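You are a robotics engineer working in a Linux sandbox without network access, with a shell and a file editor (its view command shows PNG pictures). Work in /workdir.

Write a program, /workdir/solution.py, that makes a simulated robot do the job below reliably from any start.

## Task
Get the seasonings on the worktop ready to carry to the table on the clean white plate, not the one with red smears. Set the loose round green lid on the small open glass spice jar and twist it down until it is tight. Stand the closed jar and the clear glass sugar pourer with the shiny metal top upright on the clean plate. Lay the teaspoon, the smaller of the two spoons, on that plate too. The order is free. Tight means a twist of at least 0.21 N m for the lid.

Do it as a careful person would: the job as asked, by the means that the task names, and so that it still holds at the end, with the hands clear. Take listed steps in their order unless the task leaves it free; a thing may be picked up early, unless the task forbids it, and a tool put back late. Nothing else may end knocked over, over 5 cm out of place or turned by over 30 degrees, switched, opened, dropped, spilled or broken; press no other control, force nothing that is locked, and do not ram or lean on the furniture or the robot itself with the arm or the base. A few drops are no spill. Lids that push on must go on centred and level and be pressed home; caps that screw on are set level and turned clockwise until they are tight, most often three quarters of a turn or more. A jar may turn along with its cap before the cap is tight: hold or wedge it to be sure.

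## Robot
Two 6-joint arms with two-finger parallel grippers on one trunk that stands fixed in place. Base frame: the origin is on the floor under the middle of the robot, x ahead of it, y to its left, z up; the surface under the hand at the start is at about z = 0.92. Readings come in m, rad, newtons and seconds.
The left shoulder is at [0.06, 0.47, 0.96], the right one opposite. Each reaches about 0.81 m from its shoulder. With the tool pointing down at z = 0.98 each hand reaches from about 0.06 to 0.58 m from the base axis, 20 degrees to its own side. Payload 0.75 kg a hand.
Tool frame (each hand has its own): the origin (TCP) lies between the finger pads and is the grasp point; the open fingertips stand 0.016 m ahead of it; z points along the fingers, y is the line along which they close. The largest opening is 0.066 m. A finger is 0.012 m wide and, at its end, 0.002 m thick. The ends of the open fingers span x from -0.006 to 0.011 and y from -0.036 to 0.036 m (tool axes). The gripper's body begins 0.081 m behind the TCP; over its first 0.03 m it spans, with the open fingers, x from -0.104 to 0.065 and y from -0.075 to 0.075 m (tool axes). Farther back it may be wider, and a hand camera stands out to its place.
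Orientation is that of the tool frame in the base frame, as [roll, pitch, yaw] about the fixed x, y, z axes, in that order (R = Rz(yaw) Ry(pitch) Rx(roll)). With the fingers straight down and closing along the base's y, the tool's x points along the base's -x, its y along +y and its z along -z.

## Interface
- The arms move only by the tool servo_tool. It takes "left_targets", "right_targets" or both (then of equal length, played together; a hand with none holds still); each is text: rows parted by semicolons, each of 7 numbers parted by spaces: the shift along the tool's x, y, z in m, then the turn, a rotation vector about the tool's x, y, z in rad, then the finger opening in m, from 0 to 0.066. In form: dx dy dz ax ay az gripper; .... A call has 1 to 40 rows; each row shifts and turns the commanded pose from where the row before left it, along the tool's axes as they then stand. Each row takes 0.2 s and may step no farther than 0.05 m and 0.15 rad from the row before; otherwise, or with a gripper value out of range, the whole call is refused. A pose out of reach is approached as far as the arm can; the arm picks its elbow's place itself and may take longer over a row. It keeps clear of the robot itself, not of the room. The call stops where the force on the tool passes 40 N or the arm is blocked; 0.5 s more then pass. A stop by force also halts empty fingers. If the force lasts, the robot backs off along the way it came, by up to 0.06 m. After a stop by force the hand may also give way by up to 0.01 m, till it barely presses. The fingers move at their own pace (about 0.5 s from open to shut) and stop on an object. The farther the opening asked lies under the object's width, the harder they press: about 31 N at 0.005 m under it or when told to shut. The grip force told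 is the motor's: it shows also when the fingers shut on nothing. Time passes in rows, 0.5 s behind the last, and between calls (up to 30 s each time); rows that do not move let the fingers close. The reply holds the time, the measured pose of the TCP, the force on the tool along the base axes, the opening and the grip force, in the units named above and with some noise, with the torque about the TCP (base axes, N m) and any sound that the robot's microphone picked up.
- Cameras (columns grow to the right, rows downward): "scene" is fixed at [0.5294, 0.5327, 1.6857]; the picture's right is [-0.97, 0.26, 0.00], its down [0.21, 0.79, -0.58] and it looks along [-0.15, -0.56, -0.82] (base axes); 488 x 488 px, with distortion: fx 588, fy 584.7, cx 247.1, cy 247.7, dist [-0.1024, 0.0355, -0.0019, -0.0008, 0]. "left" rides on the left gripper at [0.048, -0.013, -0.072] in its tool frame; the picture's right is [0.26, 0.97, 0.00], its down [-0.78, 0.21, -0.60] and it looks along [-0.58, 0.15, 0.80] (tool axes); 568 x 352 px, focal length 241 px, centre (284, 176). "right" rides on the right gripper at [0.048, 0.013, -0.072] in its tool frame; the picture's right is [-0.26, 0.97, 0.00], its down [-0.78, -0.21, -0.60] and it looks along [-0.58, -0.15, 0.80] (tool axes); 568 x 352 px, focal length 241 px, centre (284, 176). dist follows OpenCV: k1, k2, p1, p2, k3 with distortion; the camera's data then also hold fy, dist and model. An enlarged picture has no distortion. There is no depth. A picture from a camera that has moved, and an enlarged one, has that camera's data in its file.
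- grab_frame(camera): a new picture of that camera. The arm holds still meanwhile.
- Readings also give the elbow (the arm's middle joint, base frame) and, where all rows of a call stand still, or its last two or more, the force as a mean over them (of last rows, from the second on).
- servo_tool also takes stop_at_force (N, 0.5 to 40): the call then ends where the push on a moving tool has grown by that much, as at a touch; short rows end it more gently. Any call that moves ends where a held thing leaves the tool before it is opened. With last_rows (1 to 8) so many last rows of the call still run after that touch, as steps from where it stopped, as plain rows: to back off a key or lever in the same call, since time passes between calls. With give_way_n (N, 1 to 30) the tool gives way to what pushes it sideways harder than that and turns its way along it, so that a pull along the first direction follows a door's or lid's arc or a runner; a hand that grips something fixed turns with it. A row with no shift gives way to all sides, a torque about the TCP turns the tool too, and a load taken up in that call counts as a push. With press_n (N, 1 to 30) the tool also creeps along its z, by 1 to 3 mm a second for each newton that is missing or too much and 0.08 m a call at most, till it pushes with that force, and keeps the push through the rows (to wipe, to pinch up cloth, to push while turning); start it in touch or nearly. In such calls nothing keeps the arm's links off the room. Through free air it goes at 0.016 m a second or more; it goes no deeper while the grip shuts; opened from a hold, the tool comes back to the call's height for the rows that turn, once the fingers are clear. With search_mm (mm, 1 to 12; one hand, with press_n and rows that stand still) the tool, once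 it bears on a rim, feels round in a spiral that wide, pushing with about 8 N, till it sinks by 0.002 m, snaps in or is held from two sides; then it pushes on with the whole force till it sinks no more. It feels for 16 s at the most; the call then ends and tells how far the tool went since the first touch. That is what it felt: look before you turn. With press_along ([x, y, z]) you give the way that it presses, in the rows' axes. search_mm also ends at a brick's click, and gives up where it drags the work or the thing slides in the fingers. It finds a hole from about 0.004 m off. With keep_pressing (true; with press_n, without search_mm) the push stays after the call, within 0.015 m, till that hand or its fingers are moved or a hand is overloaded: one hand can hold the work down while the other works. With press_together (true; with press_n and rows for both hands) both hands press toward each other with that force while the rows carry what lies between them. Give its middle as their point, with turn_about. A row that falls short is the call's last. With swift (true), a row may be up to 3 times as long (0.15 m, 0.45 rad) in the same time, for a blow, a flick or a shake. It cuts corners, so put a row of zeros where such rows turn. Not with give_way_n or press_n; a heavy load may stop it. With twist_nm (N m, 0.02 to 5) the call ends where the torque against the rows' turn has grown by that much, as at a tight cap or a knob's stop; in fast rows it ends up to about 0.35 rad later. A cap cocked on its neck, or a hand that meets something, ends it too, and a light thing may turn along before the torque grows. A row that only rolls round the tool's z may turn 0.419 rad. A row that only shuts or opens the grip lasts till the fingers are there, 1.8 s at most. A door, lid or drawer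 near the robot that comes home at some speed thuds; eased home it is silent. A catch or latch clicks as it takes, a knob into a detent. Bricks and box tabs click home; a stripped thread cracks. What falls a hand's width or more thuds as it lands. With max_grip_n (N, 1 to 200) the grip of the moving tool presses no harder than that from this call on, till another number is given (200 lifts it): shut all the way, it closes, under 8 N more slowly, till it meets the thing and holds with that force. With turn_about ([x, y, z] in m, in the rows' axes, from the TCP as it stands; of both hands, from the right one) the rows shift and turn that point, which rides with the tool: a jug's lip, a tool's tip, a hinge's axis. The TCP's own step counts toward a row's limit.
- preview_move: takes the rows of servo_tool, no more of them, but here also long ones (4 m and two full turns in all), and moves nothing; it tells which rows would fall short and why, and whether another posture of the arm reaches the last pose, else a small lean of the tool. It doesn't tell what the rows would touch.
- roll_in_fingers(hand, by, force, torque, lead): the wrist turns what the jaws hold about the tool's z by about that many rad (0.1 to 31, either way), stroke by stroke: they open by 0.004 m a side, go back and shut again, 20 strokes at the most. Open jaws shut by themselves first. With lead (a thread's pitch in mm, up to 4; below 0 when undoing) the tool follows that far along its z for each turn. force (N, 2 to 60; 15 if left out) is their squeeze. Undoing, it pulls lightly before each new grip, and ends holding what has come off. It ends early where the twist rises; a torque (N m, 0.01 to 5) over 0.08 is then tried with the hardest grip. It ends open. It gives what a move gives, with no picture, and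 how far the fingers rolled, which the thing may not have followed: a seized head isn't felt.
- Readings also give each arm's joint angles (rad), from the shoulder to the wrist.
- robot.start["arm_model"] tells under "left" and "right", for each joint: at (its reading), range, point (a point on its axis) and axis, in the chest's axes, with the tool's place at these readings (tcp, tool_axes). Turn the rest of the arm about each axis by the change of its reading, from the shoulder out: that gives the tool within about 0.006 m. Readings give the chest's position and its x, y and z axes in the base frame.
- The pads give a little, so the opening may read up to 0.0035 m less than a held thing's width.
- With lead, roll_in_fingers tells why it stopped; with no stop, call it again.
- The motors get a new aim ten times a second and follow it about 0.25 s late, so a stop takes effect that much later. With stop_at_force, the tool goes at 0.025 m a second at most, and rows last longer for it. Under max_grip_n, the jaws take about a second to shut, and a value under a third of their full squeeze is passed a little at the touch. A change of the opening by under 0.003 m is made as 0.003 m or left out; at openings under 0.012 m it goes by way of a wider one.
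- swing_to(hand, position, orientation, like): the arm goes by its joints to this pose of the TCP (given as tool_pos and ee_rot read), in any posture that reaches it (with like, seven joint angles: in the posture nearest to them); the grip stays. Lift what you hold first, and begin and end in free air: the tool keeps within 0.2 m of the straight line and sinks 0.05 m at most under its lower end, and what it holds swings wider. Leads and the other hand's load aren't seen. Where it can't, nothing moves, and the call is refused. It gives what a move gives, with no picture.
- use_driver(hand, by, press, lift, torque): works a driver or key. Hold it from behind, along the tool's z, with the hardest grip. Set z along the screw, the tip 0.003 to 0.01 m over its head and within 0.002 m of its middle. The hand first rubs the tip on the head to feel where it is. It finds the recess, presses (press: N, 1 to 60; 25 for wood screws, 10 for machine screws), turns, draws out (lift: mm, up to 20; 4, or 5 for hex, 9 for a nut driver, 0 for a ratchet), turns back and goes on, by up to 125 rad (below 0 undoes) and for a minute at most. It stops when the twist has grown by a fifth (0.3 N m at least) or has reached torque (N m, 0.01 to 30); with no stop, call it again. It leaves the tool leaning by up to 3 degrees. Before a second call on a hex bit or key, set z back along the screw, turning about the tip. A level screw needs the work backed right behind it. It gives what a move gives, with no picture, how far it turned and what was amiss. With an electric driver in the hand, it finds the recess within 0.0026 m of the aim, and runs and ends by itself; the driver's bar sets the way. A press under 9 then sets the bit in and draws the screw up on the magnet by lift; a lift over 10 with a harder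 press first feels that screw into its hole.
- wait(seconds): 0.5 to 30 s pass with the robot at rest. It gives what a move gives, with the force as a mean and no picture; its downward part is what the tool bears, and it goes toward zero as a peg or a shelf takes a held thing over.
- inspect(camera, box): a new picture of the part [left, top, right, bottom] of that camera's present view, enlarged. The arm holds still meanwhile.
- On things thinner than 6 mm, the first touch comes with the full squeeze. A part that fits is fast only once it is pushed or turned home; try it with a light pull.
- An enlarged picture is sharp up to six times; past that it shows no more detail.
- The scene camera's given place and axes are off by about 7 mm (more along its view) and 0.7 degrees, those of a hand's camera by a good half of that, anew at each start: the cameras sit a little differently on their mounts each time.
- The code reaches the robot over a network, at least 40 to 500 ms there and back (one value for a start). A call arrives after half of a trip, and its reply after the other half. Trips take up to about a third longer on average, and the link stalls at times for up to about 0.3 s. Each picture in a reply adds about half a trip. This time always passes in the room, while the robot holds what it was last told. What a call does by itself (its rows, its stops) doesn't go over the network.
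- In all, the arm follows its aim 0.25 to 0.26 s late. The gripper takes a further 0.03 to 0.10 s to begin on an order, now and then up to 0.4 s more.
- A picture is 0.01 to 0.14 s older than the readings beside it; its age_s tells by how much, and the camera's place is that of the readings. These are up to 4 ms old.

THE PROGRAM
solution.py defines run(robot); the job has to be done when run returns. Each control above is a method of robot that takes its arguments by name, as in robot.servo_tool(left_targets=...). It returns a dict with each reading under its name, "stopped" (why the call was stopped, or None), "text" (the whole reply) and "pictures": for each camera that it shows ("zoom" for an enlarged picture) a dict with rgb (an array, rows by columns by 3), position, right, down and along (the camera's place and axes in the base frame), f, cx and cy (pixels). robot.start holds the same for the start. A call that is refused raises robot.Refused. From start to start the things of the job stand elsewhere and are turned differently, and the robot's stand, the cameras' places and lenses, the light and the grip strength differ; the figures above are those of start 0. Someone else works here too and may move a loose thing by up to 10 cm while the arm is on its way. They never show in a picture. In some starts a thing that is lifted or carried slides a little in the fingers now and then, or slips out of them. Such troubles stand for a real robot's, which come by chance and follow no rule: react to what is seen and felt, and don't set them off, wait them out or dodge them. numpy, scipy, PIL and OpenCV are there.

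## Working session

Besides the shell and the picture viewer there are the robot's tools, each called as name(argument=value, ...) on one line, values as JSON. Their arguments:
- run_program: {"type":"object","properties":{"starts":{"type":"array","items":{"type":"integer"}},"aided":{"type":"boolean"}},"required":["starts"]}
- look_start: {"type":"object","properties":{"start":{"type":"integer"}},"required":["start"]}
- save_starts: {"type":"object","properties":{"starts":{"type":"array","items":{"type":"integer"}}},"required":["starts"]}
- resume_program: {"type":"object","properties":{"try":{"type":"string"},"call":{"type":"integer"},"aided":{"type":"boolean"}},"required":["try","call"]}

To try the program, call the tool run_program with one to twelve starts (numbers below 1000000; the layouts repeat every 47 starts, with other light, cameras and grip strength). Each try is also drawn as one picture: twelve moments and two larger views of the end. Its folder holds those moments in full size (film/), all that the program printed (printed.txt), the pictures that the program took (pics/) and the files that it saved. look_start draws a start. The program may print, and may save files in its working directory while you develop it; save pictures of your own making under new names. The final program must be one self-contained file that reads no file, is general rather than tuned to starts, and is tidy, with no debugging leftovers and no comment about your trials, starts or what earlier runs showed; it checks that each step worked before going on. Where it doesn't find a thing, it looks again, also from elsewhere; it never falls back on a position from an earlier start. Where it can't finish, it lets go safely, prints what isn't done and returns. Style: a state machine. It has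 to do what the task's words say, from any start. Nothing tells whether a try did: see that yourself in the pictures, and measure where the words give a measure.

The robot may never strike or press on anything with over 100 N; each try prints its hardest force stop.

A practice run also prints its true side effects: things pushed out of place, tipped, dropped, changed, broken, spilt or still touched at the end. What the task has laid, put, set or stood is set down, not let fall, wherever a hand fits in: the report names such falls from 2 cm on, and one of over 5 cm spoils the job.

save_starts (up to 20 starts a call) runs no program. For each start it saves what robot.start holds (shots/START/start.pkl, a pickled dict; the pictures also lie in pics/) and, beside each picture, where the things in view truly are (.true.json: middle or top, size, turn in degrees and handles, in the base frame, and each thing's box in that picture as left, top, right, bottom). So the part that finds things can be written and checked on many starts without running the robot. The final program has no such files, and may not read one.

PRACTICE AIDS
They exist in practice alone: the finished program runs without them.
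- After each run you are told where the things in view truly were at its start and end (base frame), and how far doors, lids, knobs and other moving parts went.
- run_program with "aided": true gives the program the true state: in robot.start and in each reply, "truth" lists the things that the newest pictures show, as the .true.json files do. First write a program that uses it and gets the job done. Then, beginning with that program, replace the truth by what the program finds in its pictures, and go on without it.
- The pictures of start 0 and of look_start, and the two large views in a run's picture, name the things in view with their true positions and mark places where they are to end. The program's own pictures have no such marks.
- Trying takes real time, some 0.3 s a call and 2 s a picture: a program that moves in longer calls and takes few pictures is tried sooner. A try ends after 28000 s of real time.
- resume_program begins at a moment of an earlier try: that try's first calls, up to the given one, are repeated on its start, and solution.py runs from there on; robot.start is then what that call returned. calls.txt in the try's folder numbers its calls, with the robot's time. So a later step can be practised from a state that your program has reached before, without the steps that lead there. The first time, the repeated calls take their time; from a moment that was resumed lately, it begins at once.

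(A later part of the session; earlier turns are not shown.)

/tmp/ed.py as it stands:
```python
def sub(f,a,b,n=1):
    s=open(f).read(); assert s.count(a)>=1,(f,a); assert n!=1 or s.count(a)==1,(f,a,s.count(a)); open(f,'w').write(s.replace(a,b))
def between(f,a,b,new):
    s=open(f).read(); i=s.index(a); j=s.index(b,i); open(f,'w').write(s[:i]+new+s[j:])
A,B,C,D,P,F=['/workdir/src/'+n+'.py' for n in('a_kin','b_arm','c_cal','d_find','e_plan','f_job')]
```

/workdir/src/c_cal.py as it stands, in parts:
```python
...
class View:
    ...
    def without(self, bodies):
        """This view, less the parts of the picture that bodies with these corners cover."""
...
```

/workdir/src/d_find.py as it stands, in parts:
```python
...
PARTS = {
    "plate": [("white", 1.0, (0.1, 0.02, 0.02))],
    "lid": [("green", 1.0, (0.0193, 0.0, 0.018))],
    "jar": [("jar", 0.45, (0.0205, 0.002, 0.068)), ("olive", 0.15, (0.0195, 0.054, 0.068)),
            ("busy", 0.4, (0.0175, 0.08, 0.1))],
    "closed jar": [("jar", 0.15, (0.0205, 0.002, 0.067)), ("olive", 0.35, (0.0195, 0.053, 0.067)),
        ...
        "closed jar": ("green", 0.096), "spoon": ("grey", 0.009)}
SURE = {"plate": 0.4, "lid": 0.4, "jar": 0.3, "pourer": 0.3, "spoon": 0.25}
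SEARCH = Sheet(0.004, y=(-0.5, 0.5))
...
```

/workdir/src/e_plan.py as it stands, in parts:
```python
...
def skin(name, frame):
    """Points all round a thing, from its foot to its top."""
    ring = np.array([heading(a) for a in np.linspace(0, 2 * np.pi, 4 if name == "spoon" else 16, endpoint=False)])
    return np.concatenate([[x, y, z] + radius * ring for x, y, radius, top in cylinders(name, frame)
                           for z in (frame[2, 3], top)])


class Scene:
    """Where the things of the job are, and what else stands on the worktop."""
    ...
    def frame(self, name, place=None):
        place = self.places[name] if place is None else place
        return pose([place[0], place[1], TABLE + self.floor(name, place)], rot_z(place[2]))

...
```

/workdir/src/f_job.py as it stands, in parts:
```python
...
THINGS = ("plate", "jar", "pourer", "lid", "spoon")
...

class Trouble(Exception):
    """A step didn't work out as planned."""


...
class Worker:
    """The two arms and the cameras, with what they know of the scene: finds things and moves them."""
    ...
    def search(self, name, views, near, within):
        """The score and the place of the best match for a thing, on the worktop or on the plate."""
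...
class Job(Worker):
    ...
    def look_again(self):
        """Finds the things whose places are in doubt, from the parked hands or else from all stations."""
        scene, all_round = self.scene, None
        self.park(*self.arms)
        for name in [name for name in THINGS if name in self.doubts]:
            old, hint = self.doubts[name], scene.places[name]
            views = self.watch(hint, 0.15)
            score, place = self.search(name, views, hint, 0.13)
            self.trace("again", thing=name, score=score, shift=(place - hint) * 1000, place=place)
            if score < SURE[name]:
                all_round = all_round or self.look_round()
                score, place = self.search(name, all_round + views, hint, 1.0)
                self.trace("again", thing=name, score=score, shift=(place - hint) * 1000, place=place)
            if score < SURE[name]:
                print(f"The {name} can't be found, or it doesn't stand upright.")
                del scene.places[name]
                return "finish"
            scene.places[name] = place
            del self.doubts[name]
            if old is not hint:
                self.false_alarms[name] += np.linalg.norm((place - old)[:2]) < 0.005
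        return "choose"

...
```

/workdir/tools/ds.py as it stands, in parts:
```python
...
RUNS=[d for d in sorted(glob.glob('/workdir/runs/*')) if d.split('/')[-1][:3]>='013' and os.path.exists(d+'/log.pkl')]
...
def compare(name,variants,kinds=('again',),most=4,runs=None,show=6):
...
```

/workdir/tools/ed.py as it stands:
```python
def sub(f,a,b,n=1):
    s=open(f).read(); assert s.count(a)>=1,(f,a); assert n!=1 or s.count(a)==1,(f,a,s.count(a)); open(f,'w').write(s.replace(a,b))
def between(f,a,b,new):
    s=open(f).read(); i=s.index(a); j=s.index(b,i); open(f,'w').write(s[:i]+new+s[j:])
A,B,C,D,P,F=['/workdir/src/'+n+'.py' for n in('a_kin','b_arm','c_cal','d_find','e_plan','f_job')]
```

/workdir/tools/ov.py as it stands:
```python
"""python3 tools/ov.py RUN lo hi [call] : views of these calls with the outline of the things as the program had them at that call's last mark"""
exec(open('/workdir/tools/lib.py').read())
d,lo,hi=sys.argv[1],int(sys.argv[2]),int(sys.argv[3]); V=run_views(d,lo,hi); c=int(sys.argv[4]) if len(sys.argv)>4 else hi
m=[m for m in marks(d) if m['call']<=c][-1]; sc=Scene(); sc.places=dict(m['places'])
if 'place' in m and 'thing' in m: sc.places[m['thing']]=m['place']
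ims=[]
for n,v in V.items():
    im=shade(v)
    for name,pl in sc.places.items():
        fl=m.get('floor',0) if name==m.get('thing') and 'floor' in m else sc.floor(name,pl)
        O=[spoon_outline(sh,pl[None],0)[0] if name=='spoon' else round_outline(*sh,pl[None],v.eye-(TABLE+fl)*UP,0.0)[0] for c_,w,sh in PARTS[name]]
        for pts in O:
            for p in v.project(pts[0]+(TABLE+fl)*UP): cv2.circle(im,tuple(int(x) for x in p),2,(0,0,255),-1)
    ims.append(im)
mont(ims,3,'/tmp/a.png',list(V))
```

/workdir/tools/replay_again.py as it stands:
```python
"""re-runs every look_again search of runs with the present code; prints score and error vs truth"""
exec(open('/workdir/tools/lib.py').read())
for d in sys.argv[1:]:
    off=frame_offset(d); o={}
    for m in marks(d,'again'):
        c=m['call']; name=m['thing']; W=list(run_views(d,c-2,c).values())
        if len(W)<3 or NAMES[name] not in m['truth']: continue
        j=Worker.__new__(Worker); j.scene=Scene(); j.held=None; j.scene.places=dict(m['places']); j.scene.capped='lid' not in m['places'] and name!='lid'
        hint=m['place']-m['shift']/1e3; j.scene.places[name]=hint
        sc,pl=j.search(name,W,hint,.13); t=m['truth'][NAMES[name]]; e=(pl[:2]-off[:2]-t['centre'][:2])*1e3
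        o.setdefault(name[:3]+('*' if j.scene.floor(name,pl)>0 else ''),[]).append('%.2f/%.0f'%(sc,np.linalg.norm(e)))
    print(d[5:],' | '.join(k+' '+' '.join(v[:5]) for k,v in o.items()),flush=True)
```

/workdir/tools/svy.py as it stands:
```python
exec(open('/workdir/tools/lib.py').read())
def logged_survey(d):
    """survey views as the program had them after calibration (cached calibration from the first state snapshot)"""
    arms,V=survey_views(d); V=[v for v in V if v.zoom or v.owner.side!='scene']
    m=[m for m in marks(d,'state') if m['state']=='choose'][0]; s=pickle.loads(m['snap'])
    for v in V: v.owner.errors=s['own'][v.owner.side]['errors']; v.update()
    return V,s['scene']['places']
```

run_program(starts=[14,15,16,17,18,20], aided=true)

```text
start 14: the program ran to its end; ended at 425 s after 260 calls; force stops 0; side effects: none; picture: runs/021_start14/film.png
truly, at the start (base frame, m): teaspoon middle [0.38, -0.04, 0.927], turned -85.0 degrees; side plate middle [0.41, 0.15, 0.93], turned -90.0 degrees; spice jar middle [0.471, -0.073, 0.97], turned -8.0 degrees; sugar pourer middle [0.588, 0.019, 0.987], turned -167.0 degrees; lid middle [0.43, -0.25, 0.929], turned -90.0 degrees; coffee tin lid middle [0.605, -0.145, 0.988], turned -90.0 degrees; dishwasher tablet middle [0.547, -0.242, 0.931], turned -86.0 degrees; ground coffee tin middle [0.605, -0.145, 0.955], turned -90.0 degrees; tumbler middle [0.555, 0.295, 0.966], turned -90.0 degrees; dishwasher tablet middle [0.546, -0.283, 0.931], turned -96.0 degrees; mug middle [0.598, 0.175, 0.967], turned 155.0 degrees; tablet dish middle [0.565, -0.28, 0.934], turned -90.0 degrees; dishwasher tablet middle [0.585, -0.26, 0.931], turned -82.0 degrees; dishwasher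 tablet middle [0.582, -0.312, 0.931], turned -102.0 degrees; spoon middle [0.35, 0.55, 0.929], turned -90.0 degrees
truly, at the end (base frame, m): teaspoon middle [0.362, 0.15, 0.938], turned 90.0 degrees; side plate middle [0.41, 0.15, 0.93], turned -90.0 degrees; spice jar middle [0.423, 0.183, 0.976], turned 6.0 degrees; sugar pourer middle [0.409, 0.12, 0.994], turned -171.0 degrees; lid middle [0.423, 0.183, 1.021], turned -25.0 degrees; spoon middle [0.35, 0.55, 0.929], turned -90.0 degrees
truly, parts that move: kitchen scale tare button slides from 0 (shut) to 2 (open) mm: -0 at the start, -0 to -0 on the way, -0 at the end; kettle lid turns from 0 (shut) to 82 (open) degrees: -0 at the start, -0 to -0 on the way, -0 at the end; kettle switch turns from 0 (shut) to 14 (open) degrees: 0 at the start, 0 to 0 on the way, 0 at the end; top drawer slides from 0 (shut) to 585 (open) mm: 0 at the start, 0 to 0 on the way, 0 at the end; left hot plate heat dial turns from 210 (shut) to 0 (open) degrees: 210 at the start, 210 to 210 on the way, 210 at the end; second drawer slides from 0 (shut) to 585 (open) mm: 0 at the start, 0 to 0 on the way, 0 at the end

start 15: the program ran to its end; ended at 388 s after 260 calls; force stops 0; side effects: none; picture: runs/021_start15/film.png
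truly, at the start (base frame, m): teaspoon middle [0.302, -0.032, 0.927], turned -147.0 degrees; side plate middle [0.354, 0.19, 0.93], turned -84.0 degrees; spice jar middle [0.492, -0.049, 0.97], turned 8.0 degrees; sugar pourer middle [0.593, 0.014, 0.987], turned 84.0 degrees; lid middle [0.43, -0.25, 0.929], turned -90.0 degrees; coffee tin lid middle [0.605, -0.145, 0.988], turned -90.0 degrees; dishwasher tablet middle [0.547, -0.242, 0.931], turned -86.0 degrees; mug middle [0.598, 0.175, 0.967], turned 155.0 degrees; dishwasher tablet middle [0.546, -0.283, 0.931], turned -96.0 degrees; tumbler middle [0.555, 0.295, 0.966], turned -90.0 degrees; ground coffee tin middle [0.605, -0.145, 0.955], turned -90.0 degrees; tablet dish middle [0.565, -0.28, 0.934], turned -90.0 degrees; dishwasher tablet middle [0.585, -0.26, 0.931], turned -82.0 degrees; dishwasher tablet middle [0.582, -0.312, 0.931], turned -102.0 degrees
truly, at the end (base frame, m): teaspoon middle [0.308, 0.181, 0.938], turned 100.0 degrees; side plate middle [0.354, 0.19, 0.93], turned -84.0 degrees; spice jar middle [0.353, 0.226, 0.976], turned 33.0 degrees; sugar pourer middle [0.362, 0.163, 0.994], turned 106.0 degrees; lid middle [0.353, 0.226, 1.021], turned -17.0 degrees; spoon middle [0.35, 0.55, 0.929], turned -90.0 degrees
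truly, parts that move: kitchen scale tare button slides from 0 (shut) to 2 (open) mm: -0 at the start, -0 to -0 on the way, -0 at the end; kettle lid turns from 0 (shut) to 82 (open) degrees: -0 at the start, -0 to -0 on the way, -0 at the end; kettle switch turns from 0 (shut) to 14 (open) degrees: 0 at the start, 0 to 0 on the way, 0 at the end; top drawer slides from 0 (shut) to 585 (open) mm: 0 at the start, 0 to 0 on the way, 0 at the end; left hot plate heat dial turns from 210 (shut) to 0 (open) degrees: 210 at the start, 210 to 210 on the way, 210 at the end

start 16: the program ran to its end; ended at 461 s after 320 calls; force stops 0; side effects: none; picture: runs/021_start16/film.png
truly, at the start (base frame, m): teaspoon middle [0.333, -0.095, 0.927], turned -150.0 degrees; side plate middle [0.356, 0.262, 0.93], turned -162.0 degrees; spice jar middle [0.508, -0.14, 0.97], turned 65.0 degrees; sugar pourer middle [0.529, -0.042, 0.987], turned -168.0 degrees; lid middle [0.43, -0.25, 0.929], turned -90.0 degrees; coffee tin lid middle [0.605, -0.145, 0.988], turned -90.0 degrees; dishwasher tablet middle [0.547, -0.242, 0.931], turned -86.0 degrees; ground coffee tin middle [0.605, -0.145, 0.955], turned -90.0 degrees; dishwasher tablet middle [0.546, -0.283, 0.931], turned -96.0 degrees; tumbler middle [0.555, 0.295, 0.966], turned -90.0 degrees; tablet dish middle [0.565, -0.28, 0.934], turned -90.0 degrees; mug middle [0.598, 0.175, 0.967], turned 155.0 degrees; dishwasher tablet middle [0.585, -0.26, 0.931], turned -82.0 degrees; dishwasher tablet middle [0.582, -0.312, 0.931], turned -102.0 degrees
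truly, at the end (base frame, m): teaspoon middle [0.31, 0.252, 0.938], turned 105.0 degrees; side plate middle [0.356, 0.262, 0.93], turned -162.0 degrees; spice jar middle [0.356, 0.302, 0.976], turned 161.0 degrees; sugar pourer middle [0.371, 0.235, 0.994], turned -158.0 degrees; lid middle [0.356, 0.302, 1.021], turned 16.0 degrees; spoon middle [0.35, 0.55, 0.929], turned -90.0 degrees
truly, parts that move: kitchen scale tare button slides from 0 (shut) to 2 (open) mm: -0 at the start, -0 to -0 on the way, -0 at the end; kettle lid turns from 0 (shut) to 82 (open) degrees: -0 at the start, -0 to -0 on the way, -0 at the end; kettle switch turns from 0 (shut) to 14 (open) degrees: 0 at the start, 0 to 0 on the way, 0 at the end; top drawer slides from 0 (shut) to 585 (open) mm: 0 at the start, 0 to 0 on the way, 0 at the end; left hot plate heat dial turns from 210 (shut) to 0 (open) degrees: 210 at the start, 210 to 210 on the way, 210 at the end
In lay_spoon: the spoon isn't in the fingers as it should be.

start 17: the program ran to its end; ended at 432 s after 287 calls; force stops 0; side effects: none; picture: runs/021_start17/film.png
truly, at the start (base frame, m): teaspoon middle [0.306, -0.177, 0.927], turned 135.0 degrees; side plate middle [0.342, 0.203, 0.93], turned -178.0 degrees; spice jar middle [0.483, -0.149, 0.97], turned 86.0 degrees; sugar pourer middle [0.569, -0.013, 0.987], turned 46.0 degrees; lid middle [0.43, -0.25, 0.929], turned -90.0 degrees; dishwasher tablet middle [0.547, -0.242, 0.931], turned -86.0 degrees; coffee tin lid middle [0.605, -0.145, 0.988], turned -90.0 degrees; tumbler middle [0.555, 0.295, 0.966], turned -90.0 degrees; mug middle [0.598, 0.175, 0.967], turned 155.0 degrees; dishwasher tablet middle [0.546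, -0.283, 0.931], turned -96.0 degrees; ground coffee tin middle [0.605, -0.145, 0.955], turned -90.0 degrees; tablet dish middle [0.565, -0.28, 0.934], turned -90.0 degrees; dishwasher tablet middle [0.585, -0.26, 0.931], turned -82.0 degrees; dishwasher tablet middle [0.582, -0.312, 0.931], turned -102.0 degrees
truly, at the end (base frame, m): teaspoon middle [0.297, 0.193, 0.938], turned 102.0 degrees; side plate middle [0.342, 0.203, 0.93], turned -178.0 degrees; spice jar middle [0.343, 0.24, 0.976], turned 121.0 degrees; sugar pourer middle [0.353, 0.177, 0.994], turned 103.0 degrees; lid middle [0.343, 0.24, 1.021], turned -29.0 degrees; spoon middle [0.35, 0.55, 0.929], turned -90.0 degrees
truly, parts that move: kitchen scale tare button slides from 0 (shut) to 2 (open) mm: -0 at the start, -0 to -0 on the way, -0 at the end; kettle switch turns from 0 (shut) to 14 (open) degrees: 0 at the start, 0 to 0 on the way, 0 at the end; kettle lid turns from 0 (shut) to 82 (open) degrees: -0 at the start, -0 to -0 on the way, -0 at the end; top drawer slides from 0 (shut) to 585 (open) mm: 0 at the start, 0 to 0 on the way, 0 at the end; left hot plate heat dial turns from 210 (shut) to 0 (open) degrees: 210 at the start, 210 to 210 on the way, 210 at the end; store cupboard drawer slides from 0 (shut) to 585 (open) mm: 0 at the start, 0 to 0 on the way, 0 at the end

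start 18: the program ran to its end; ended at 594 s after 302 calls; force stops 0; side effects: none; picture: runs/021_start18/film.png
truly, at the start (base frame, m): teaspoon middle [0.287, -0.083, 0.927], turned -65.0 degrees; side plate middle [0.33, 0.249, 0.93], turned 4.0 degrees; spice jar middle [0.486, -0.148, 0.97], turned -96.0 degrees; sugar pourer middle [0.507, -0.063, 0.987], turned 102.0 degrees; lid middle [0.43, -0.25, 0.929], turned -90.0 degrees; coffee tin lid middle [0.605, -0.145, 0.988], turned -90.0 degrees; dishwasher tablet middle [0.547, -0.242, 0.931], turned -86.0 degrees; tumbler middle [0.555, 0.295, 0.966], turned -90.0 degrees; ground coffee tin middle [0.605, -0.145, 0.955], turned -90.0 degrees; mug middle [0.598, 0.175, 0.967], turned 155.0 degrees; dishwasher tablet middle [0.546, -0.283, 0.931], turned -96.0 degrees; tablet dish middle [0.565, -0.28, 0.934], turned -90.0 degrees; dishwasher tablet middle [0.585, -0.26, 0.931], turned -82.0 degrees; dishwasher tablet middle [0.582, -0.312, 0.931], turned -102.0 degrees
truly, at the end (base frame, m): teaspoon middle [0.284, 0.24, 0.938], turned 104.0 degrees; side plate middle [0.33, 0.249, 0.93], turned 4.0 degrees; spice jar middle [0.33, 0.284, 0.976], turned -53.0 degrees; sugar pourer middle [0.335, 0.221, 0.994], turned 106.0 degrees; lid middle [0.33, 0.284, 1.021], turned -14.0 degrees; spoon middle [0.35, 0.55, 0.929], turned -90.0 degrees
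truly, parts that move: kitchen scale tare button slides from 0 (shut) to 2 (open) mm: -0 at the start, -0 to -0 on the way, -0 at the end; kettle lid turns from 0 (shut) to 82 (open) degrees: -0 at the start, -0 to -0 on the way, -0 at the end; kettle switch turns from 0 (shut) to 14 (open) degrees: 0 at the start, 0 to 0 on the way, 0 at the end; top drawer slides from 0 (shut) to 585 (open) mm: 0 at the start, 0 to 0 on the way, 0 at the end; left hot plate heat dial turns from 210 (shut) to 0 (open) degrees: 210 at the start, 210 to 210 on the way, 210 at the end; store cupboard drawer slides from 0 (shut) to 585 (open) mm: 0 at the start, 0 to 0 on the way, 0 at the end
In stand_pourer: the left arm was stopped: stopped in row 7 (left hand): the held thing left the tool; the commanded pose is now the measured one.

start 20: the program ran to its end; ended at 460 s after 264 calls; force stops 0; side effects: none; picture: runs/021_start20/film.png
truly, at the start (base frame, m): teaspoon middle [0.334, -0.193, 0.927], turned 21.0 degrees; side plate middle [0.352, 0.113, 0.93], turned 163.0 degrees; spice jar middle [0.487, -0.188, 0.97], turned 132.0 degrees; sugar pourer middle [0.505, -0.08, 0.987], turned 1.0 degrees; spoon middle [0.35, 0.45, 0.929], turned -90.0 degrees; mug middle [0.565, 0.385, 0.967], turned -55.0 degrees; worn scouring pad middle [0.572, 0.515, 0.926]; lid middle [0.43, -0.35, 0.929], turned -90.0 degrees; espresso cup middle [0.605, 0.29, 0.948], turned -140.0 degrees; coffee tin lid middle [0.605, -0.245, 0.988], turned -90.0 degrees; ground coffee tin middle [0.605, -0.245, 0.955], turned -90.0 degrees; dishwasher tablet middle [0.547, -0.342, 0.931], turned -86.0 degrees; tumbler middle [0.555, 0.195, 0.966], turned -90.0 degrees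; dishwasher tablet middle [0.546, -0.383, 0.931], turned -96.0 degrees; tablet dish middle [0.565, -0.38, 0.934], turned -90.0 degrees; dishwasher tablet middle [0.585, -0.36, 0.931], turned -82.0 degrees
truly, at the end (base frame, m): teaspoon middle [0.31, 0.114, 0.937], turned 90.0 degrees; side plate middle [0.352, 0.113, 0.93], turned 163.0 degrees; spice jar middle [0.361, 0.147, 0.976], turned 154.0 degrees; sugar pourer middle [0.359, 0.083, 0.994], turned 21.0 degrees; lid middle [0.361, 0.147, 1.021], turned -18.0 degrees; spoon middle [0.35, 0.45, 0.929], turned -90.0 degrees
truly, parts that move: kettle switch turns from 0 (shut) to 14 (open) degrees: 0 at the start, 0 to 0 on the way, 0 at the end; kitchen scale tare button slides from 0 (shut) to 2 (open) mm: -0 at the start, -0 to -0 on the way, -0 at the end; kettle lid turns from 0 (shut) to 82 (open) degrees: -0 at the start, -0 to -0 on the way, -0 at the end; left hot plate heat dial turns from 210 (shut) to 0 (open) degrees: 210 at the start, 210 to 210 on the way, 210 at the end; top drawer slides from 0 (shut) to 585 (open) mm: 0 at the start, 0 to 0 on the way, 0 at the end
```

```bash
cd /workdir; python3 tools/sum.py runs/021*
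```

```text
021_start14 spo:l2 jar:r1 f108 sank12 f88 T1.7:12 f86 T3.5:10 f85 T4.9:41 jar:l2 down+8@213 pou:l3 again pou@248 0.37/5 again pou@257 0.37/5 | tilts [5, 0, 0, 0] lid-jar 45
021_start15 spo:l2 jar:r1 f110 sank11 refused@121 f90 T1.7:9 f88 T3.5:11 f86 T4.7:45 jar:l2 pou:r3 | tilts [2, 0, 0, 0] lid-jar 45
021_start16 spo:r2 spo:l1 RECOVER@79 spo:l1 jar:r2 f112 sank11 refused@188 f90 T1.7:12 f89 T3.5:13 f85 T4.8:47 jar:l3 pou:l3 again pou@307 0.38/4 | tilts [32, 0, 0, 0] lid-jar 45
021_start17 spo:r2 spo:l1 jar:r1 f113 sank1 refused@154 f85 T1.7:11 f88 T3.5:11 f86 T4.9:47 jar:l2 pou:l3 | tilts [3, 0, 0, 0] lid-jar 45
021_start18 spo:l2 MOVED spo@54(64,43) spo:l1 jar:r1 f111 sank13 f85 T1.7:13 f85 T3.5:16 f86 T4.7:46 jar:l2 pou:l3 RECOVER@250 pou:l3 | tilts [27, 0, 0, 0] lid-jar 45
021_start20 spo:r2 jar:r1 f110 sank12 f90 T1.7:12 f85 T3.4:13 f86 T4.8:44 jar:l3 pou:r3 again pou@261 0.56/6 again spo@264 0.67/8 | tilts [31, 0, 0, 0] lid-jar 45
```

```bash
cd /workdir; python3 tools/tr.py runs/021_start14 200 260 | cut -c1-150; echo; python3 tools/tr.py runs/021_start18 240 275 | cut -c1-150; echo;  python3 tools/tr.py runs/021_start16 77 80 | cut -c1-150; python3 tools/ov.py runs/021_start14 246 248
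```

```text
205 354s at grasp jar miss=[-0.4 -0.5  0.6 -0.  -0.   0.1] err=[-0.1 -0.6]
206 355s shut jar width=41.1 miss=[ 1.  -0.3  0.9 -0.2 -0.1  0.2]
207 364s carried jar width=41.1 miss=[-1.9 -0.3  2.  -0.4 -0.5 -0.4]
213 370s down jar width=41.1 miss=[ 0.2 -1.1  8.1 -1.2 -1.6  0.2]
215 373s placed jar goal=[420. 185. -38.] z56 tilt 0
215 373s state look_again
220 380s again jar score=0.697 shift=[ 2.6 -3.4  0. ] err=[ 0.1 -1.2] z56 tilt 0
220 380s state stand_pourer
220 380s plan pourer cost=2.726 left goal=[411. 117. -45.] p1.10
231 395s at grasp pourer miss=[-0.  -0.6 -0.1 -0.4 -0.7  0.1] err=[ 0.7 -2.6]
232 396s shut pourer width=26.0 miss=[-0.1 -0.8 -0.4 -0.2 -0.8 -0.3]
233 402s carried pourer width=26.0 miss=[-2.5  0.6  4.9 -0.5 -0.6 -0.2]
241 410s down pourer width=26.0 miss=[-2.   0.   0.8 -0.4 -0.8 -0.3]
243 414s placed pourer goal=[411. 117. -45.] z74 tilt 0
243 414s state look_again
248 420s again pourer score=0.365 shift=[-3.6  5.6  0. ] err=[-2.1  2.6] z74 tilt 0
248 420s state check
251 420s again plate score=0.585 shift=[-0.7  0.   0. ] err=[-0.2 -2. ] z10 tilt 0
254 420s again jar score=0.644 shift=[ 0.  -0.4  0. ] err=[ 0.1 -1.6] z56 tilt 0
257 420s again pourer score=0.375 shift=[ 0.  -0.2  0. ] err=[-2.1  2.4] z74 tilt 0
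260 420s again spoon score=0.697 shift=[ 0.2  0.8 -6. ] err=[ 0.2 -1.2] z18 tilt 5

248 513s at grasp pourer miss=[1.2 0.4 0.9 0.3 0.3 0.2] err=[2.2 0. ]
249 514s shut pourer width=26.0 miss=[1.1 0.1 0.9 0.5 0.  0.2]
250 servo_tool >> stopped in row 7 (left hand): the held thing left the tool; the commanded pose is now the measured one
250 516s trouble 
250 516s state recover
254 528s state look_again
257 528s again plate score=0.795 shift=[0.1 0.  0. ] err=[2.6 0.2] z10 tilt 0
260 528s again jar score=0.779 shift=[0.  0.2 0. ] err=[2.1 0.5] z56 tilt 0
263 528s again pourer score=0.768 shift=[ 4.1 -8.4  0. ] err=[ 4.8 -2. ] z67 tilt 0
266 528s again spoon score=0.542 shift=[-0.3  0.5  0. ] err=[ 2.5 -0.9] z18 tilt 26
266 528s state stand_pourer
266 528s plan pourer cost=3.443 left goal=[341. 219. -42.] p1.10

78 153s at grasp spoon miss=[-0.7  0.6  0.   0.  -0.1  0.1] err=[-97.8   9.7]
79 154s shut spoon width=0.0 miss=[-0.8  0.6 -0.3  0.1 -0.2 -0.2]
79 154s trouble 
79 154s state recover
```

View /tmp/a.png

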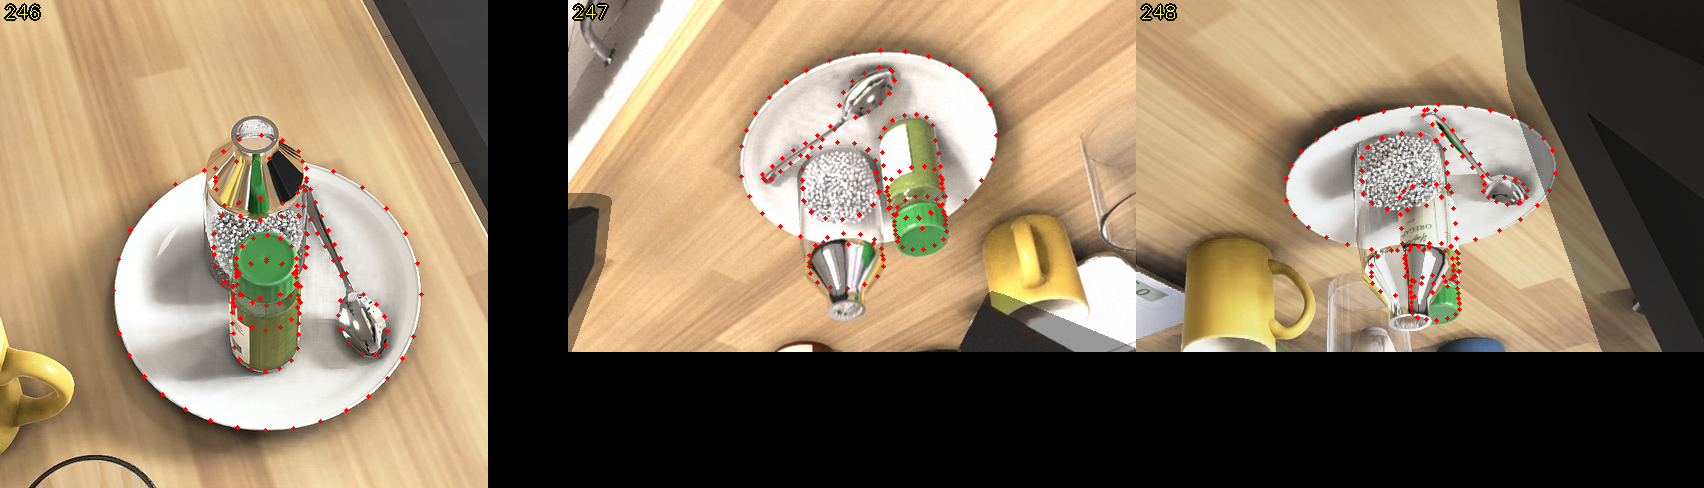

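```bash
cd /workdir; cat > /tmp/j5.py <<'E'
exec(open('/workdir/tools/ds.py').read())
def V(n,p): return dict(n=n,PARTS={'pourer':p})
cone=(0.028, 0.092, 0.102)
vs=[dict(n='now'),
V('nocone',[("grey", .65, (0.0305, 0.003, 0.029)),("busy", .35, (0.031, 0.003, 0.028))]),
V('wide',[("grey", .6, (0.0305, 0.003, 0.029)),("busy", .4, (0.033, 0.001, 0.028))]),
V('wide2',[("grey", .6, (0.0315, 0.002, 0.028)),("busy", .4, (0.033, 0.001, 0.027))]),
]
compare('pourer',vs,kinds=('again','review'),most=7,runs=[r for r in RUNS if r.split('/')[-1][:3] in('015','016','020','021')])
E
time python3 /tmp/j5.py
```

```text
pourer again 3
   now            score min 0.68 mean 0.74 | err mean 1.9 p90 3.1 max 3.5 bias 1.4 -1.2 ['021/18@263', '015/4@74']
   nocone         score min 0.74 mean 0.78 | err mean 1.9 p90 3.1 max 3.5 bias 1.2 -0.7 ['021/18@263', '015/4@74']
   wide           score min 0.76 mean 0.81 | err mean 0.7 p90 1.2 max 1.4 bias 0.1 -0.4 ['021/18@263', '015/8@75']
   wide2          score min 0.75 mean 0.81 | err mean 1.1 p90 1.9 max 2.2 bias 0.7 -0.3 ['021/18@263', '015/4@74']
pourer review 137
   now            score min 0.33 mean 0.67 | err mean 1.5 p90 2.9 max 6.8 bias 0.3 -0.1 ['020/10@116', '021/15@85']
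   nocone         score min 0.37 mean 0.72 | err mean 1.8 p90 3.4 max 17.1 bias 0.0 0.0 ['020/9@115', '020/10@116']
   wide           score min 0.38 mean 0.73 | err mean 1.4 p90 2.6 max 12.3 bias -0.1 0.2 ['021/15@85', '021/14@90']
   wide2          score min 0.39 mean 0.73 | err mean 1.8 p90 4.2 max 12.7 bias 0.6 0.1 ['021/15@85', '020/10@116']
pourer* again 21
   now            score min 0.41 mean 0.50 | err mean 4.6 p90 5.9 max 7.0 bias -2.5 -0.2 ['015/8@261', '016/26@249']
   nocone         score min 0.45 mean 0.55 | err mean 4.7 p90 6.0 max 6.8 bias -1.3 -0.2 ['015/8@261', '021/20@252']
   wide           score min 0.48 mean 0.57 | err mean 3.9 p90 5.7 max 6.6 bias -1.1 0.1 ['016/26@249', '015/8@261']
   wide2          score min 0.47 mean 0.59 | err mean 3.1 p90 4.3 max 6.0 bias -0.5 0.3 ['021/20@252', '020/6@322']
real	0m35.112s
user	1m5.519s
sys	0m1.794s
```

```bash
cd /workdir; cat > /tmp/e6.py <<'E'
exec(open('/workdir/tools/ed.py').read())
between(D,'    "pourer": [("grey", 0.6','    "spoon": [','''    "pourer": [("grey", 0.6, (0.031, 0.0025, 0.0285)), ("busy", 0.4, (0.033, 0.001, 0.0275))],
''')
E
python3 /tmp/e6.py; cat > tools/margin.py <<'E'
"""survey: true score / best false score when the thing itself is masked out"""
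exec(open('/workdir/tools/svy.py').read())
from multiprocessing import Pool
def one(d):
    V,places=logged_survey(d); j=Worker.__new__(Worker); j.scene=Scene(); j.held=None; o=[]
    for name in THINGS:
        sc,pl=j.search(name,V,np.array([.45,0,0]),1.0); e=np.linalg.norm((pl-places[name])[:2])*1e3
        W=[v.without([skin(name,j.scene.frame(name,pl))]) for v in V]
        f,fp=j.search(name,W,np.array([.45,0,0]),1.0); j.scene.places[name]=pl
        o.append('%s %.2f/%.2f(%.2f,%.2f)%s'%(name[:3],sc,f,*fp[:2],'' if e<3 else ' e%.0f'%e))
    return d[5:]+' '+' '.join(o)
with Pool(2) as p:
    for r in p.imap(one,sys.argv[1:]): print(r,flush=True)
E
time python3 tools/margin.py runs/020* runs/021*
```

```text
020_start1 pla 0.90/0.13(0.80,0.12) jar 0.47/0.02(0.45,0.01) pou 0.69/0.25(0.23,0.31) lid 0.90/0.19(0.58,-0.26) spo 0.77/0.40(0.36,0.54)
020_start10 pla 0.87/0.13(0.81,0.13) jar 0.52/0.07(0.62,0.19) pou 0.78/0.24(0.34,0.48) lid 0.93/0.00(0.42,-0.03) spo 0.86/0.47(0.35,0.53)
020_start11 pla 0.84/0.09(0.78,-0.42) jar 0.58/0.07(0.66,0.15) pou 0.76/0.28(0.64,-0.19) lid 0.95/0.00(0.42,-0.03) spo 0.91/0.44(0.40,0.48)
020_start19 pla 0.86/0.14(0.79,0.12) jar 0.42/0.11(0.59,0.17) pou 0.66/0.21(0.59,-0.15) lid 0.92/0.23(0.54,-0.28) spo 0.71/0.42(0.35,0.54)
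020_start6 pla 0.88/0.15(0.80,0.12) jar 0.44/0.08(0.61,0.17) pou 0.74/0.22(0.36,0.49) lid 0.89/0.23(0.54,-0.28) spo 0.70/0.39(0.35,0.54)
020_start9 pla 0.89/0.14(0.74,-0.30) jar 0.50/0.10(0.61,0.25) pou 0.76/0.21(0.59,-0.09) lid 0.93/0.22(0.54,-0.23) spo 0.75/0.21(0.25,-0.30)
021_start14 pla 0.85/0.13(0.79,0.12) jar 0.54/0.10(0.59,0.17) pou 0.74/0.26(0.34,0.48) lid 0.90/0.24(0.54,-0.29) spo 0.82/0.42(0.35,0.54)
021_start15 pla 0.87/0.13(0.79,0.12) jar 0.54/0.09(0.59,0.19) pou 0.72/0.26(0.59,-0.15) lid 0.93/0.18(0.54,-0.28) spo 0.82/0.41(0.34,0.54)
021_start16 pla 0.82/0.13(0.80,0.12) jar 0.43/0.02(0.46,0.01) pou 0.72/0.22(0.33,0.48) lid 0.91/0.00(0.42,-0.03) spo 0.84/0.33(0.34,0.53)
021_start17 pla 0.90/0.14(0.81,0.15) jar 0.48/0.10(0.61,0.20) pou 0.76/0.22(0.34,0.48) lid 0.92/0.23(0.55,-0.28) spo 0.78/0.41(0.35,0.55)
021_start18 pla 0.92/0.16(0.80,0.12) jar 0.44/0.04(0.46,-0.01) pou 0.71/0.24(0.22,-0.26) lid 0.93/0.00(0.42,-0.03) spo 0.87/0.44(0.35,0.53)
021_start20 pla 0.88/0.15(0.81,0.03) jar 0.53/0.09(0.60,0.09) pou 0.74/0.28(0.37,0.39) lid 0.83/0.20(0.55,-0.38) spo 0.67/0.49(0.35,0.43)<string>:5: DeprecationWarning: Pickle, copy, and deepcopy support will be removed from itertools in Python 3.14.
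<string>:5: DeprecationWarning: Pickle, copy, and deepcopy support will be removed from itertools in Python 3.14.

real	0m47.371s
user	1m31.258s
sys	0m1.261s
```

```bash
cd /workdir; cat > /tmp/e7.py <<'E'
exec(open('/workdir/tools/ed.py').read())
sub(F,"score, place = self.search(name, all_round + views, hint, 1.0)","score, place = self.search(name, all_round + views, hint, STRAY.get(name, 1.0))")
sub(F,'''

class Trouble(''','''# How far from its last place the teaspoon is sought: a spoon beyond that is the other one.
STRAY = {"spoon": 0.22}


class Trouble(''')
sub(D,'"jar": 0.3, "pourer": 0.3,','"jar": 0.28, "pourer": 0.34,')
E
python3 /tmp/e7.py; cat tools/dry.py; python3 tools/replay_again.py runs/021_start{14,16,20} runs/020_start{6,10}
```

```text
"""planner dry run on the true layouts"""
exec(open('/workdir/tools/lib.py').read())
import json
def true_scene(s):
    T=start_truth(f'start{s}'); sc=Scene(); sc.places={k:T[k] for k in ("plate","lid","jar","pourer","spoon")}
    off=T['lid'][:2]-[0.43,-0.25]; sc.edge=0.25+off[0]; P=SEARCH.points()[...,:2]-off; tk=np.zeros(SEARCH.shape,bool)
    for x,y,r in [(.605,-.145,.048),(.598,.175,.042),(.55,.198,.015),(.555,.295,.02),(.79,-.07,.1)]: tk|=np.hypot(P[...,0]-x,P[...,1]-y)<r
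    lo=(abs(P[...,0]-.565)<.047)&(abs(P[...,1]+.28)<.07); tk|=(P[...,0]>.67)&(P[...,1]>.03); tk|=(P[...,0]>.64)&(P[...,1]<-.3)
    sc.crowding=np.dstack([np.maximum(0.2-SEARCH.step*(ndimage.distance_transform_edt(~t)-1),0) for t in(tk,lo)]).astype(np.float32)
    return sc
class Dry(Job):
    def __init__(s,n):
        Job.__init__(s,NS(Refused=Trouble,start=pickle.load(open('/workdir/shots/0/start.pkl','rb')))); s.scene=true_scene(n); s.out=[]
    def transfer(s,name,goals,arms,bound=TOO_COSTLY):
        t0=time.time(); m=Planner(s.scene,name).move(arms,goals(),bound)
        if m.arm is None: s.out.append('%s:X(%.0fs)'%(name,time.time()-t0)); return False
        g=m.goal-(s.scene.places['plate'] if s.scene.off_plate_centre(m.goal)<.06 else 0)
        s.out.append('%s:%s %.1f p%.1f (%.3f %.3f) %.0fs'%(name[:3],m.arm.side[0],m.cost,np.arccos(-m.grasp[2,2]),g[0],g[1],time.time()-t0)); s.scene.places[name]=m.goal; return True
    def steady_jar(s):
        pl=Planner(s.scene,'lid'); T=steady_cost(s.scene,s.left,s.scene.places['jar'])[1]; pl.others=np.r_[pl.others,np.insert(apply(T,HAND_POINTS),2,0.005,1)]; pk=pl.picks([s.right],[(CAP_HOLD,0.0)])
        s.out.append('cap %.1f %s'%(work_cost(s.scene,s.left,s.right,s.scene.places['jar']),'%.1f'%pk[0][0] if pk else 'NOLID')); s.tight=s.scene.capped=True; del s.scene.places['lid']; return 'choose'
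    def check(s): s.out.append('OK'); return 'finish'
    def let_go(s): pass
    def recover(s): return 'finish'
if __name__=='__main__':
    for n in map(int,sys.argv[1:]):
        j=Dry(n); j.work('choose'); print(n,' | '.join(j.out),flush=True)
021_start14 spo* 0.70/0 0.70/1 | jar 0.64/1 0.74/1 | jar* 0.70/1 0.64/0 | pou* 0.47/4 0.47/3 | pla 0.59/0
021_start16 spo 0.80/1 0.74/1 | pla 0.74/1 0.57/1 | jar 0.57/0 0.60/0 0.71/3 | pou 0.78/0 | lid 0.92/2 | spo* 0.71/3 0.63/2 | jar* 0.60/2 0.59/2 | pou* 0.54/3 0.47/4
021_start20 spo* 0.60/4 0.67/8 | jar 0.63/1 0.76/1 | jar* 0.69/1 0.67/1 | pou* 0.62/5 0.63/5 | pla 0.50/1
020_start6 spo 0.88/2 0.85/1 | pla 0.89/1 0.71/1 | jar 0.53/1 0.57/0 0.82/2 | pou 0.81/1 | lid 0.94/0 | spo* 0.69/1 0.73/1 | jar* 0.73/1 0.74/1 | pou* 0.52/4 0.50/4
020_start10 spo* 0.79/3 0.73/3 | jar 0.63/0 0.74/1 | jar* 0.70/1 0.67/1 | pou* 0.54/3 0.55/3 | pla 0.59/0
```

```bash
cd /workdir && ls && wc -l src/* && cat tools/build.py && cat tools/dry.py
```

```text
exp
pics
runs
shots
solution.py
src
src_ctx5
start0
tools
view
  106 src/a_kin.py
  221 src/b_arm.py
  277 src/c_cal.py
  117 src/d_find.py
  371 src/e_plan.py
  524 src/f_job.py
 1616 total
import sys,glob
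s=''.join(open(f).read() for f in sorted(glob.glob('/workdir/src/*.py')))
if len(sys.argv)>1:
    s+=open('/workdir/exp/rec.py').read()+''.join(open(f'/workdir/exp/{a}.py').read() for a in sys.argv[1:])+'\nrun = recorded(run)\n'
else: s=s.rstrip()+'\n'
compile(s,'solution.py','exec'); open('/workdir/solution.py','w').write(s); print(len(s.split('\n')),'lines')
"""planner dry run on the true layouts"""
exec(open('/workdir/tools/lib.py').read())
import json
def true_scene(s):
    T=start_truth(f'start{s}'); sc=Scene(); sc.places={k:T[k] for k in ("plate","lid","jar","pourer","spoon")}
    off=T['lid'][:2]-[0.43,-0.25]; sc.edge=0.25+off[0]; P=SEARCH.points()[...,:2]-off; tk=np.zeros(SEARCH.shape,bool)
    for x,y,r in [(.605,-.145,.048),(.598,.175,.042),(.55,.198,.015),(.555,.295,.02),(.79,-.07,.1)]: tk|=np.hypot(P[...,0]-x,P[...,1]-y)<r
    lo=(abs(P[...,0]-.565)<.047)&(abs(P[...,1]+.28)<.07); tk|=(P[...,0]>.67)&(P[...,1]>.03); tk|=(P[...,0]>.64)&(P[...,1]<-.3)
    sc.crowding=np.dstack([np.maximum(0.2-SEARCH.step*(ndimage.distance_transform_edt(~t)-1),0) for t in(tk,lo)]).astype(np.float32)
    return sc
class Dry(Job):
    def __init__(s,n):
        Job.__init__(s,NS(Refused=Trouble,start=pickle.load(open('/workdir/shots/0/start.pkl','rb')))); s.scene=true_scene(n); s.out=[]
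    def transfer(s,name,goals,arms,bound=TOO_COSTLY):
        t0=time.time(); m=Planner(s.scene,name).move(arms,goals(),bound)
        if m.arm is None: s.out.append('%s:X(%.0fs)'%(name,time.time()-t0)); return False
        g=m.goal-(s.scene.places['plate'] if s.scene.off_plate_centre(m.goal)<.06 else 0)
        s.out.append('%s:%s %.1f p%.1f (%.3f %.3f) %.0fs'%(name[:3],m.arm.side[0],m.cost,np.arccos(-m.grasp[2,2]),g[0],g[1],time.time()-t0)); s.scene.places[name]=m.goal; return True
    def steady_jar(s):
        pl=Planner(s.scene,'lid'); T=steady_cost(s.scene,s.left,s.scene.places['jar'])[1]; pl.others=np.r_[pl.others,np.insert(apply(T,HAND_POINTS),2,0.005,1)]; pk=pl.picks([s.right],[(CAP_HOLD,0.0)])
        s.out.append('cap %.1f %s'%(work_cost(s.scene,s.left,s.right,s.scene.places['jar']),'%.1f'%pk[0][0] if pk else 'NOLID')); s.tight=s.scene.capped=True; del s.scene.places['lid']; return 'choose'
    def check(s): s.out.append('OK'); return 'finish'
    def let_go(s): pass
    def recover(s): return 'finish'
if __name__=='__main__':
    for n in map(int,sys.argv[1:]):
        j=Dry(n); j.work('choose'); print(n,' | '.join(j.out),flush=True)
```

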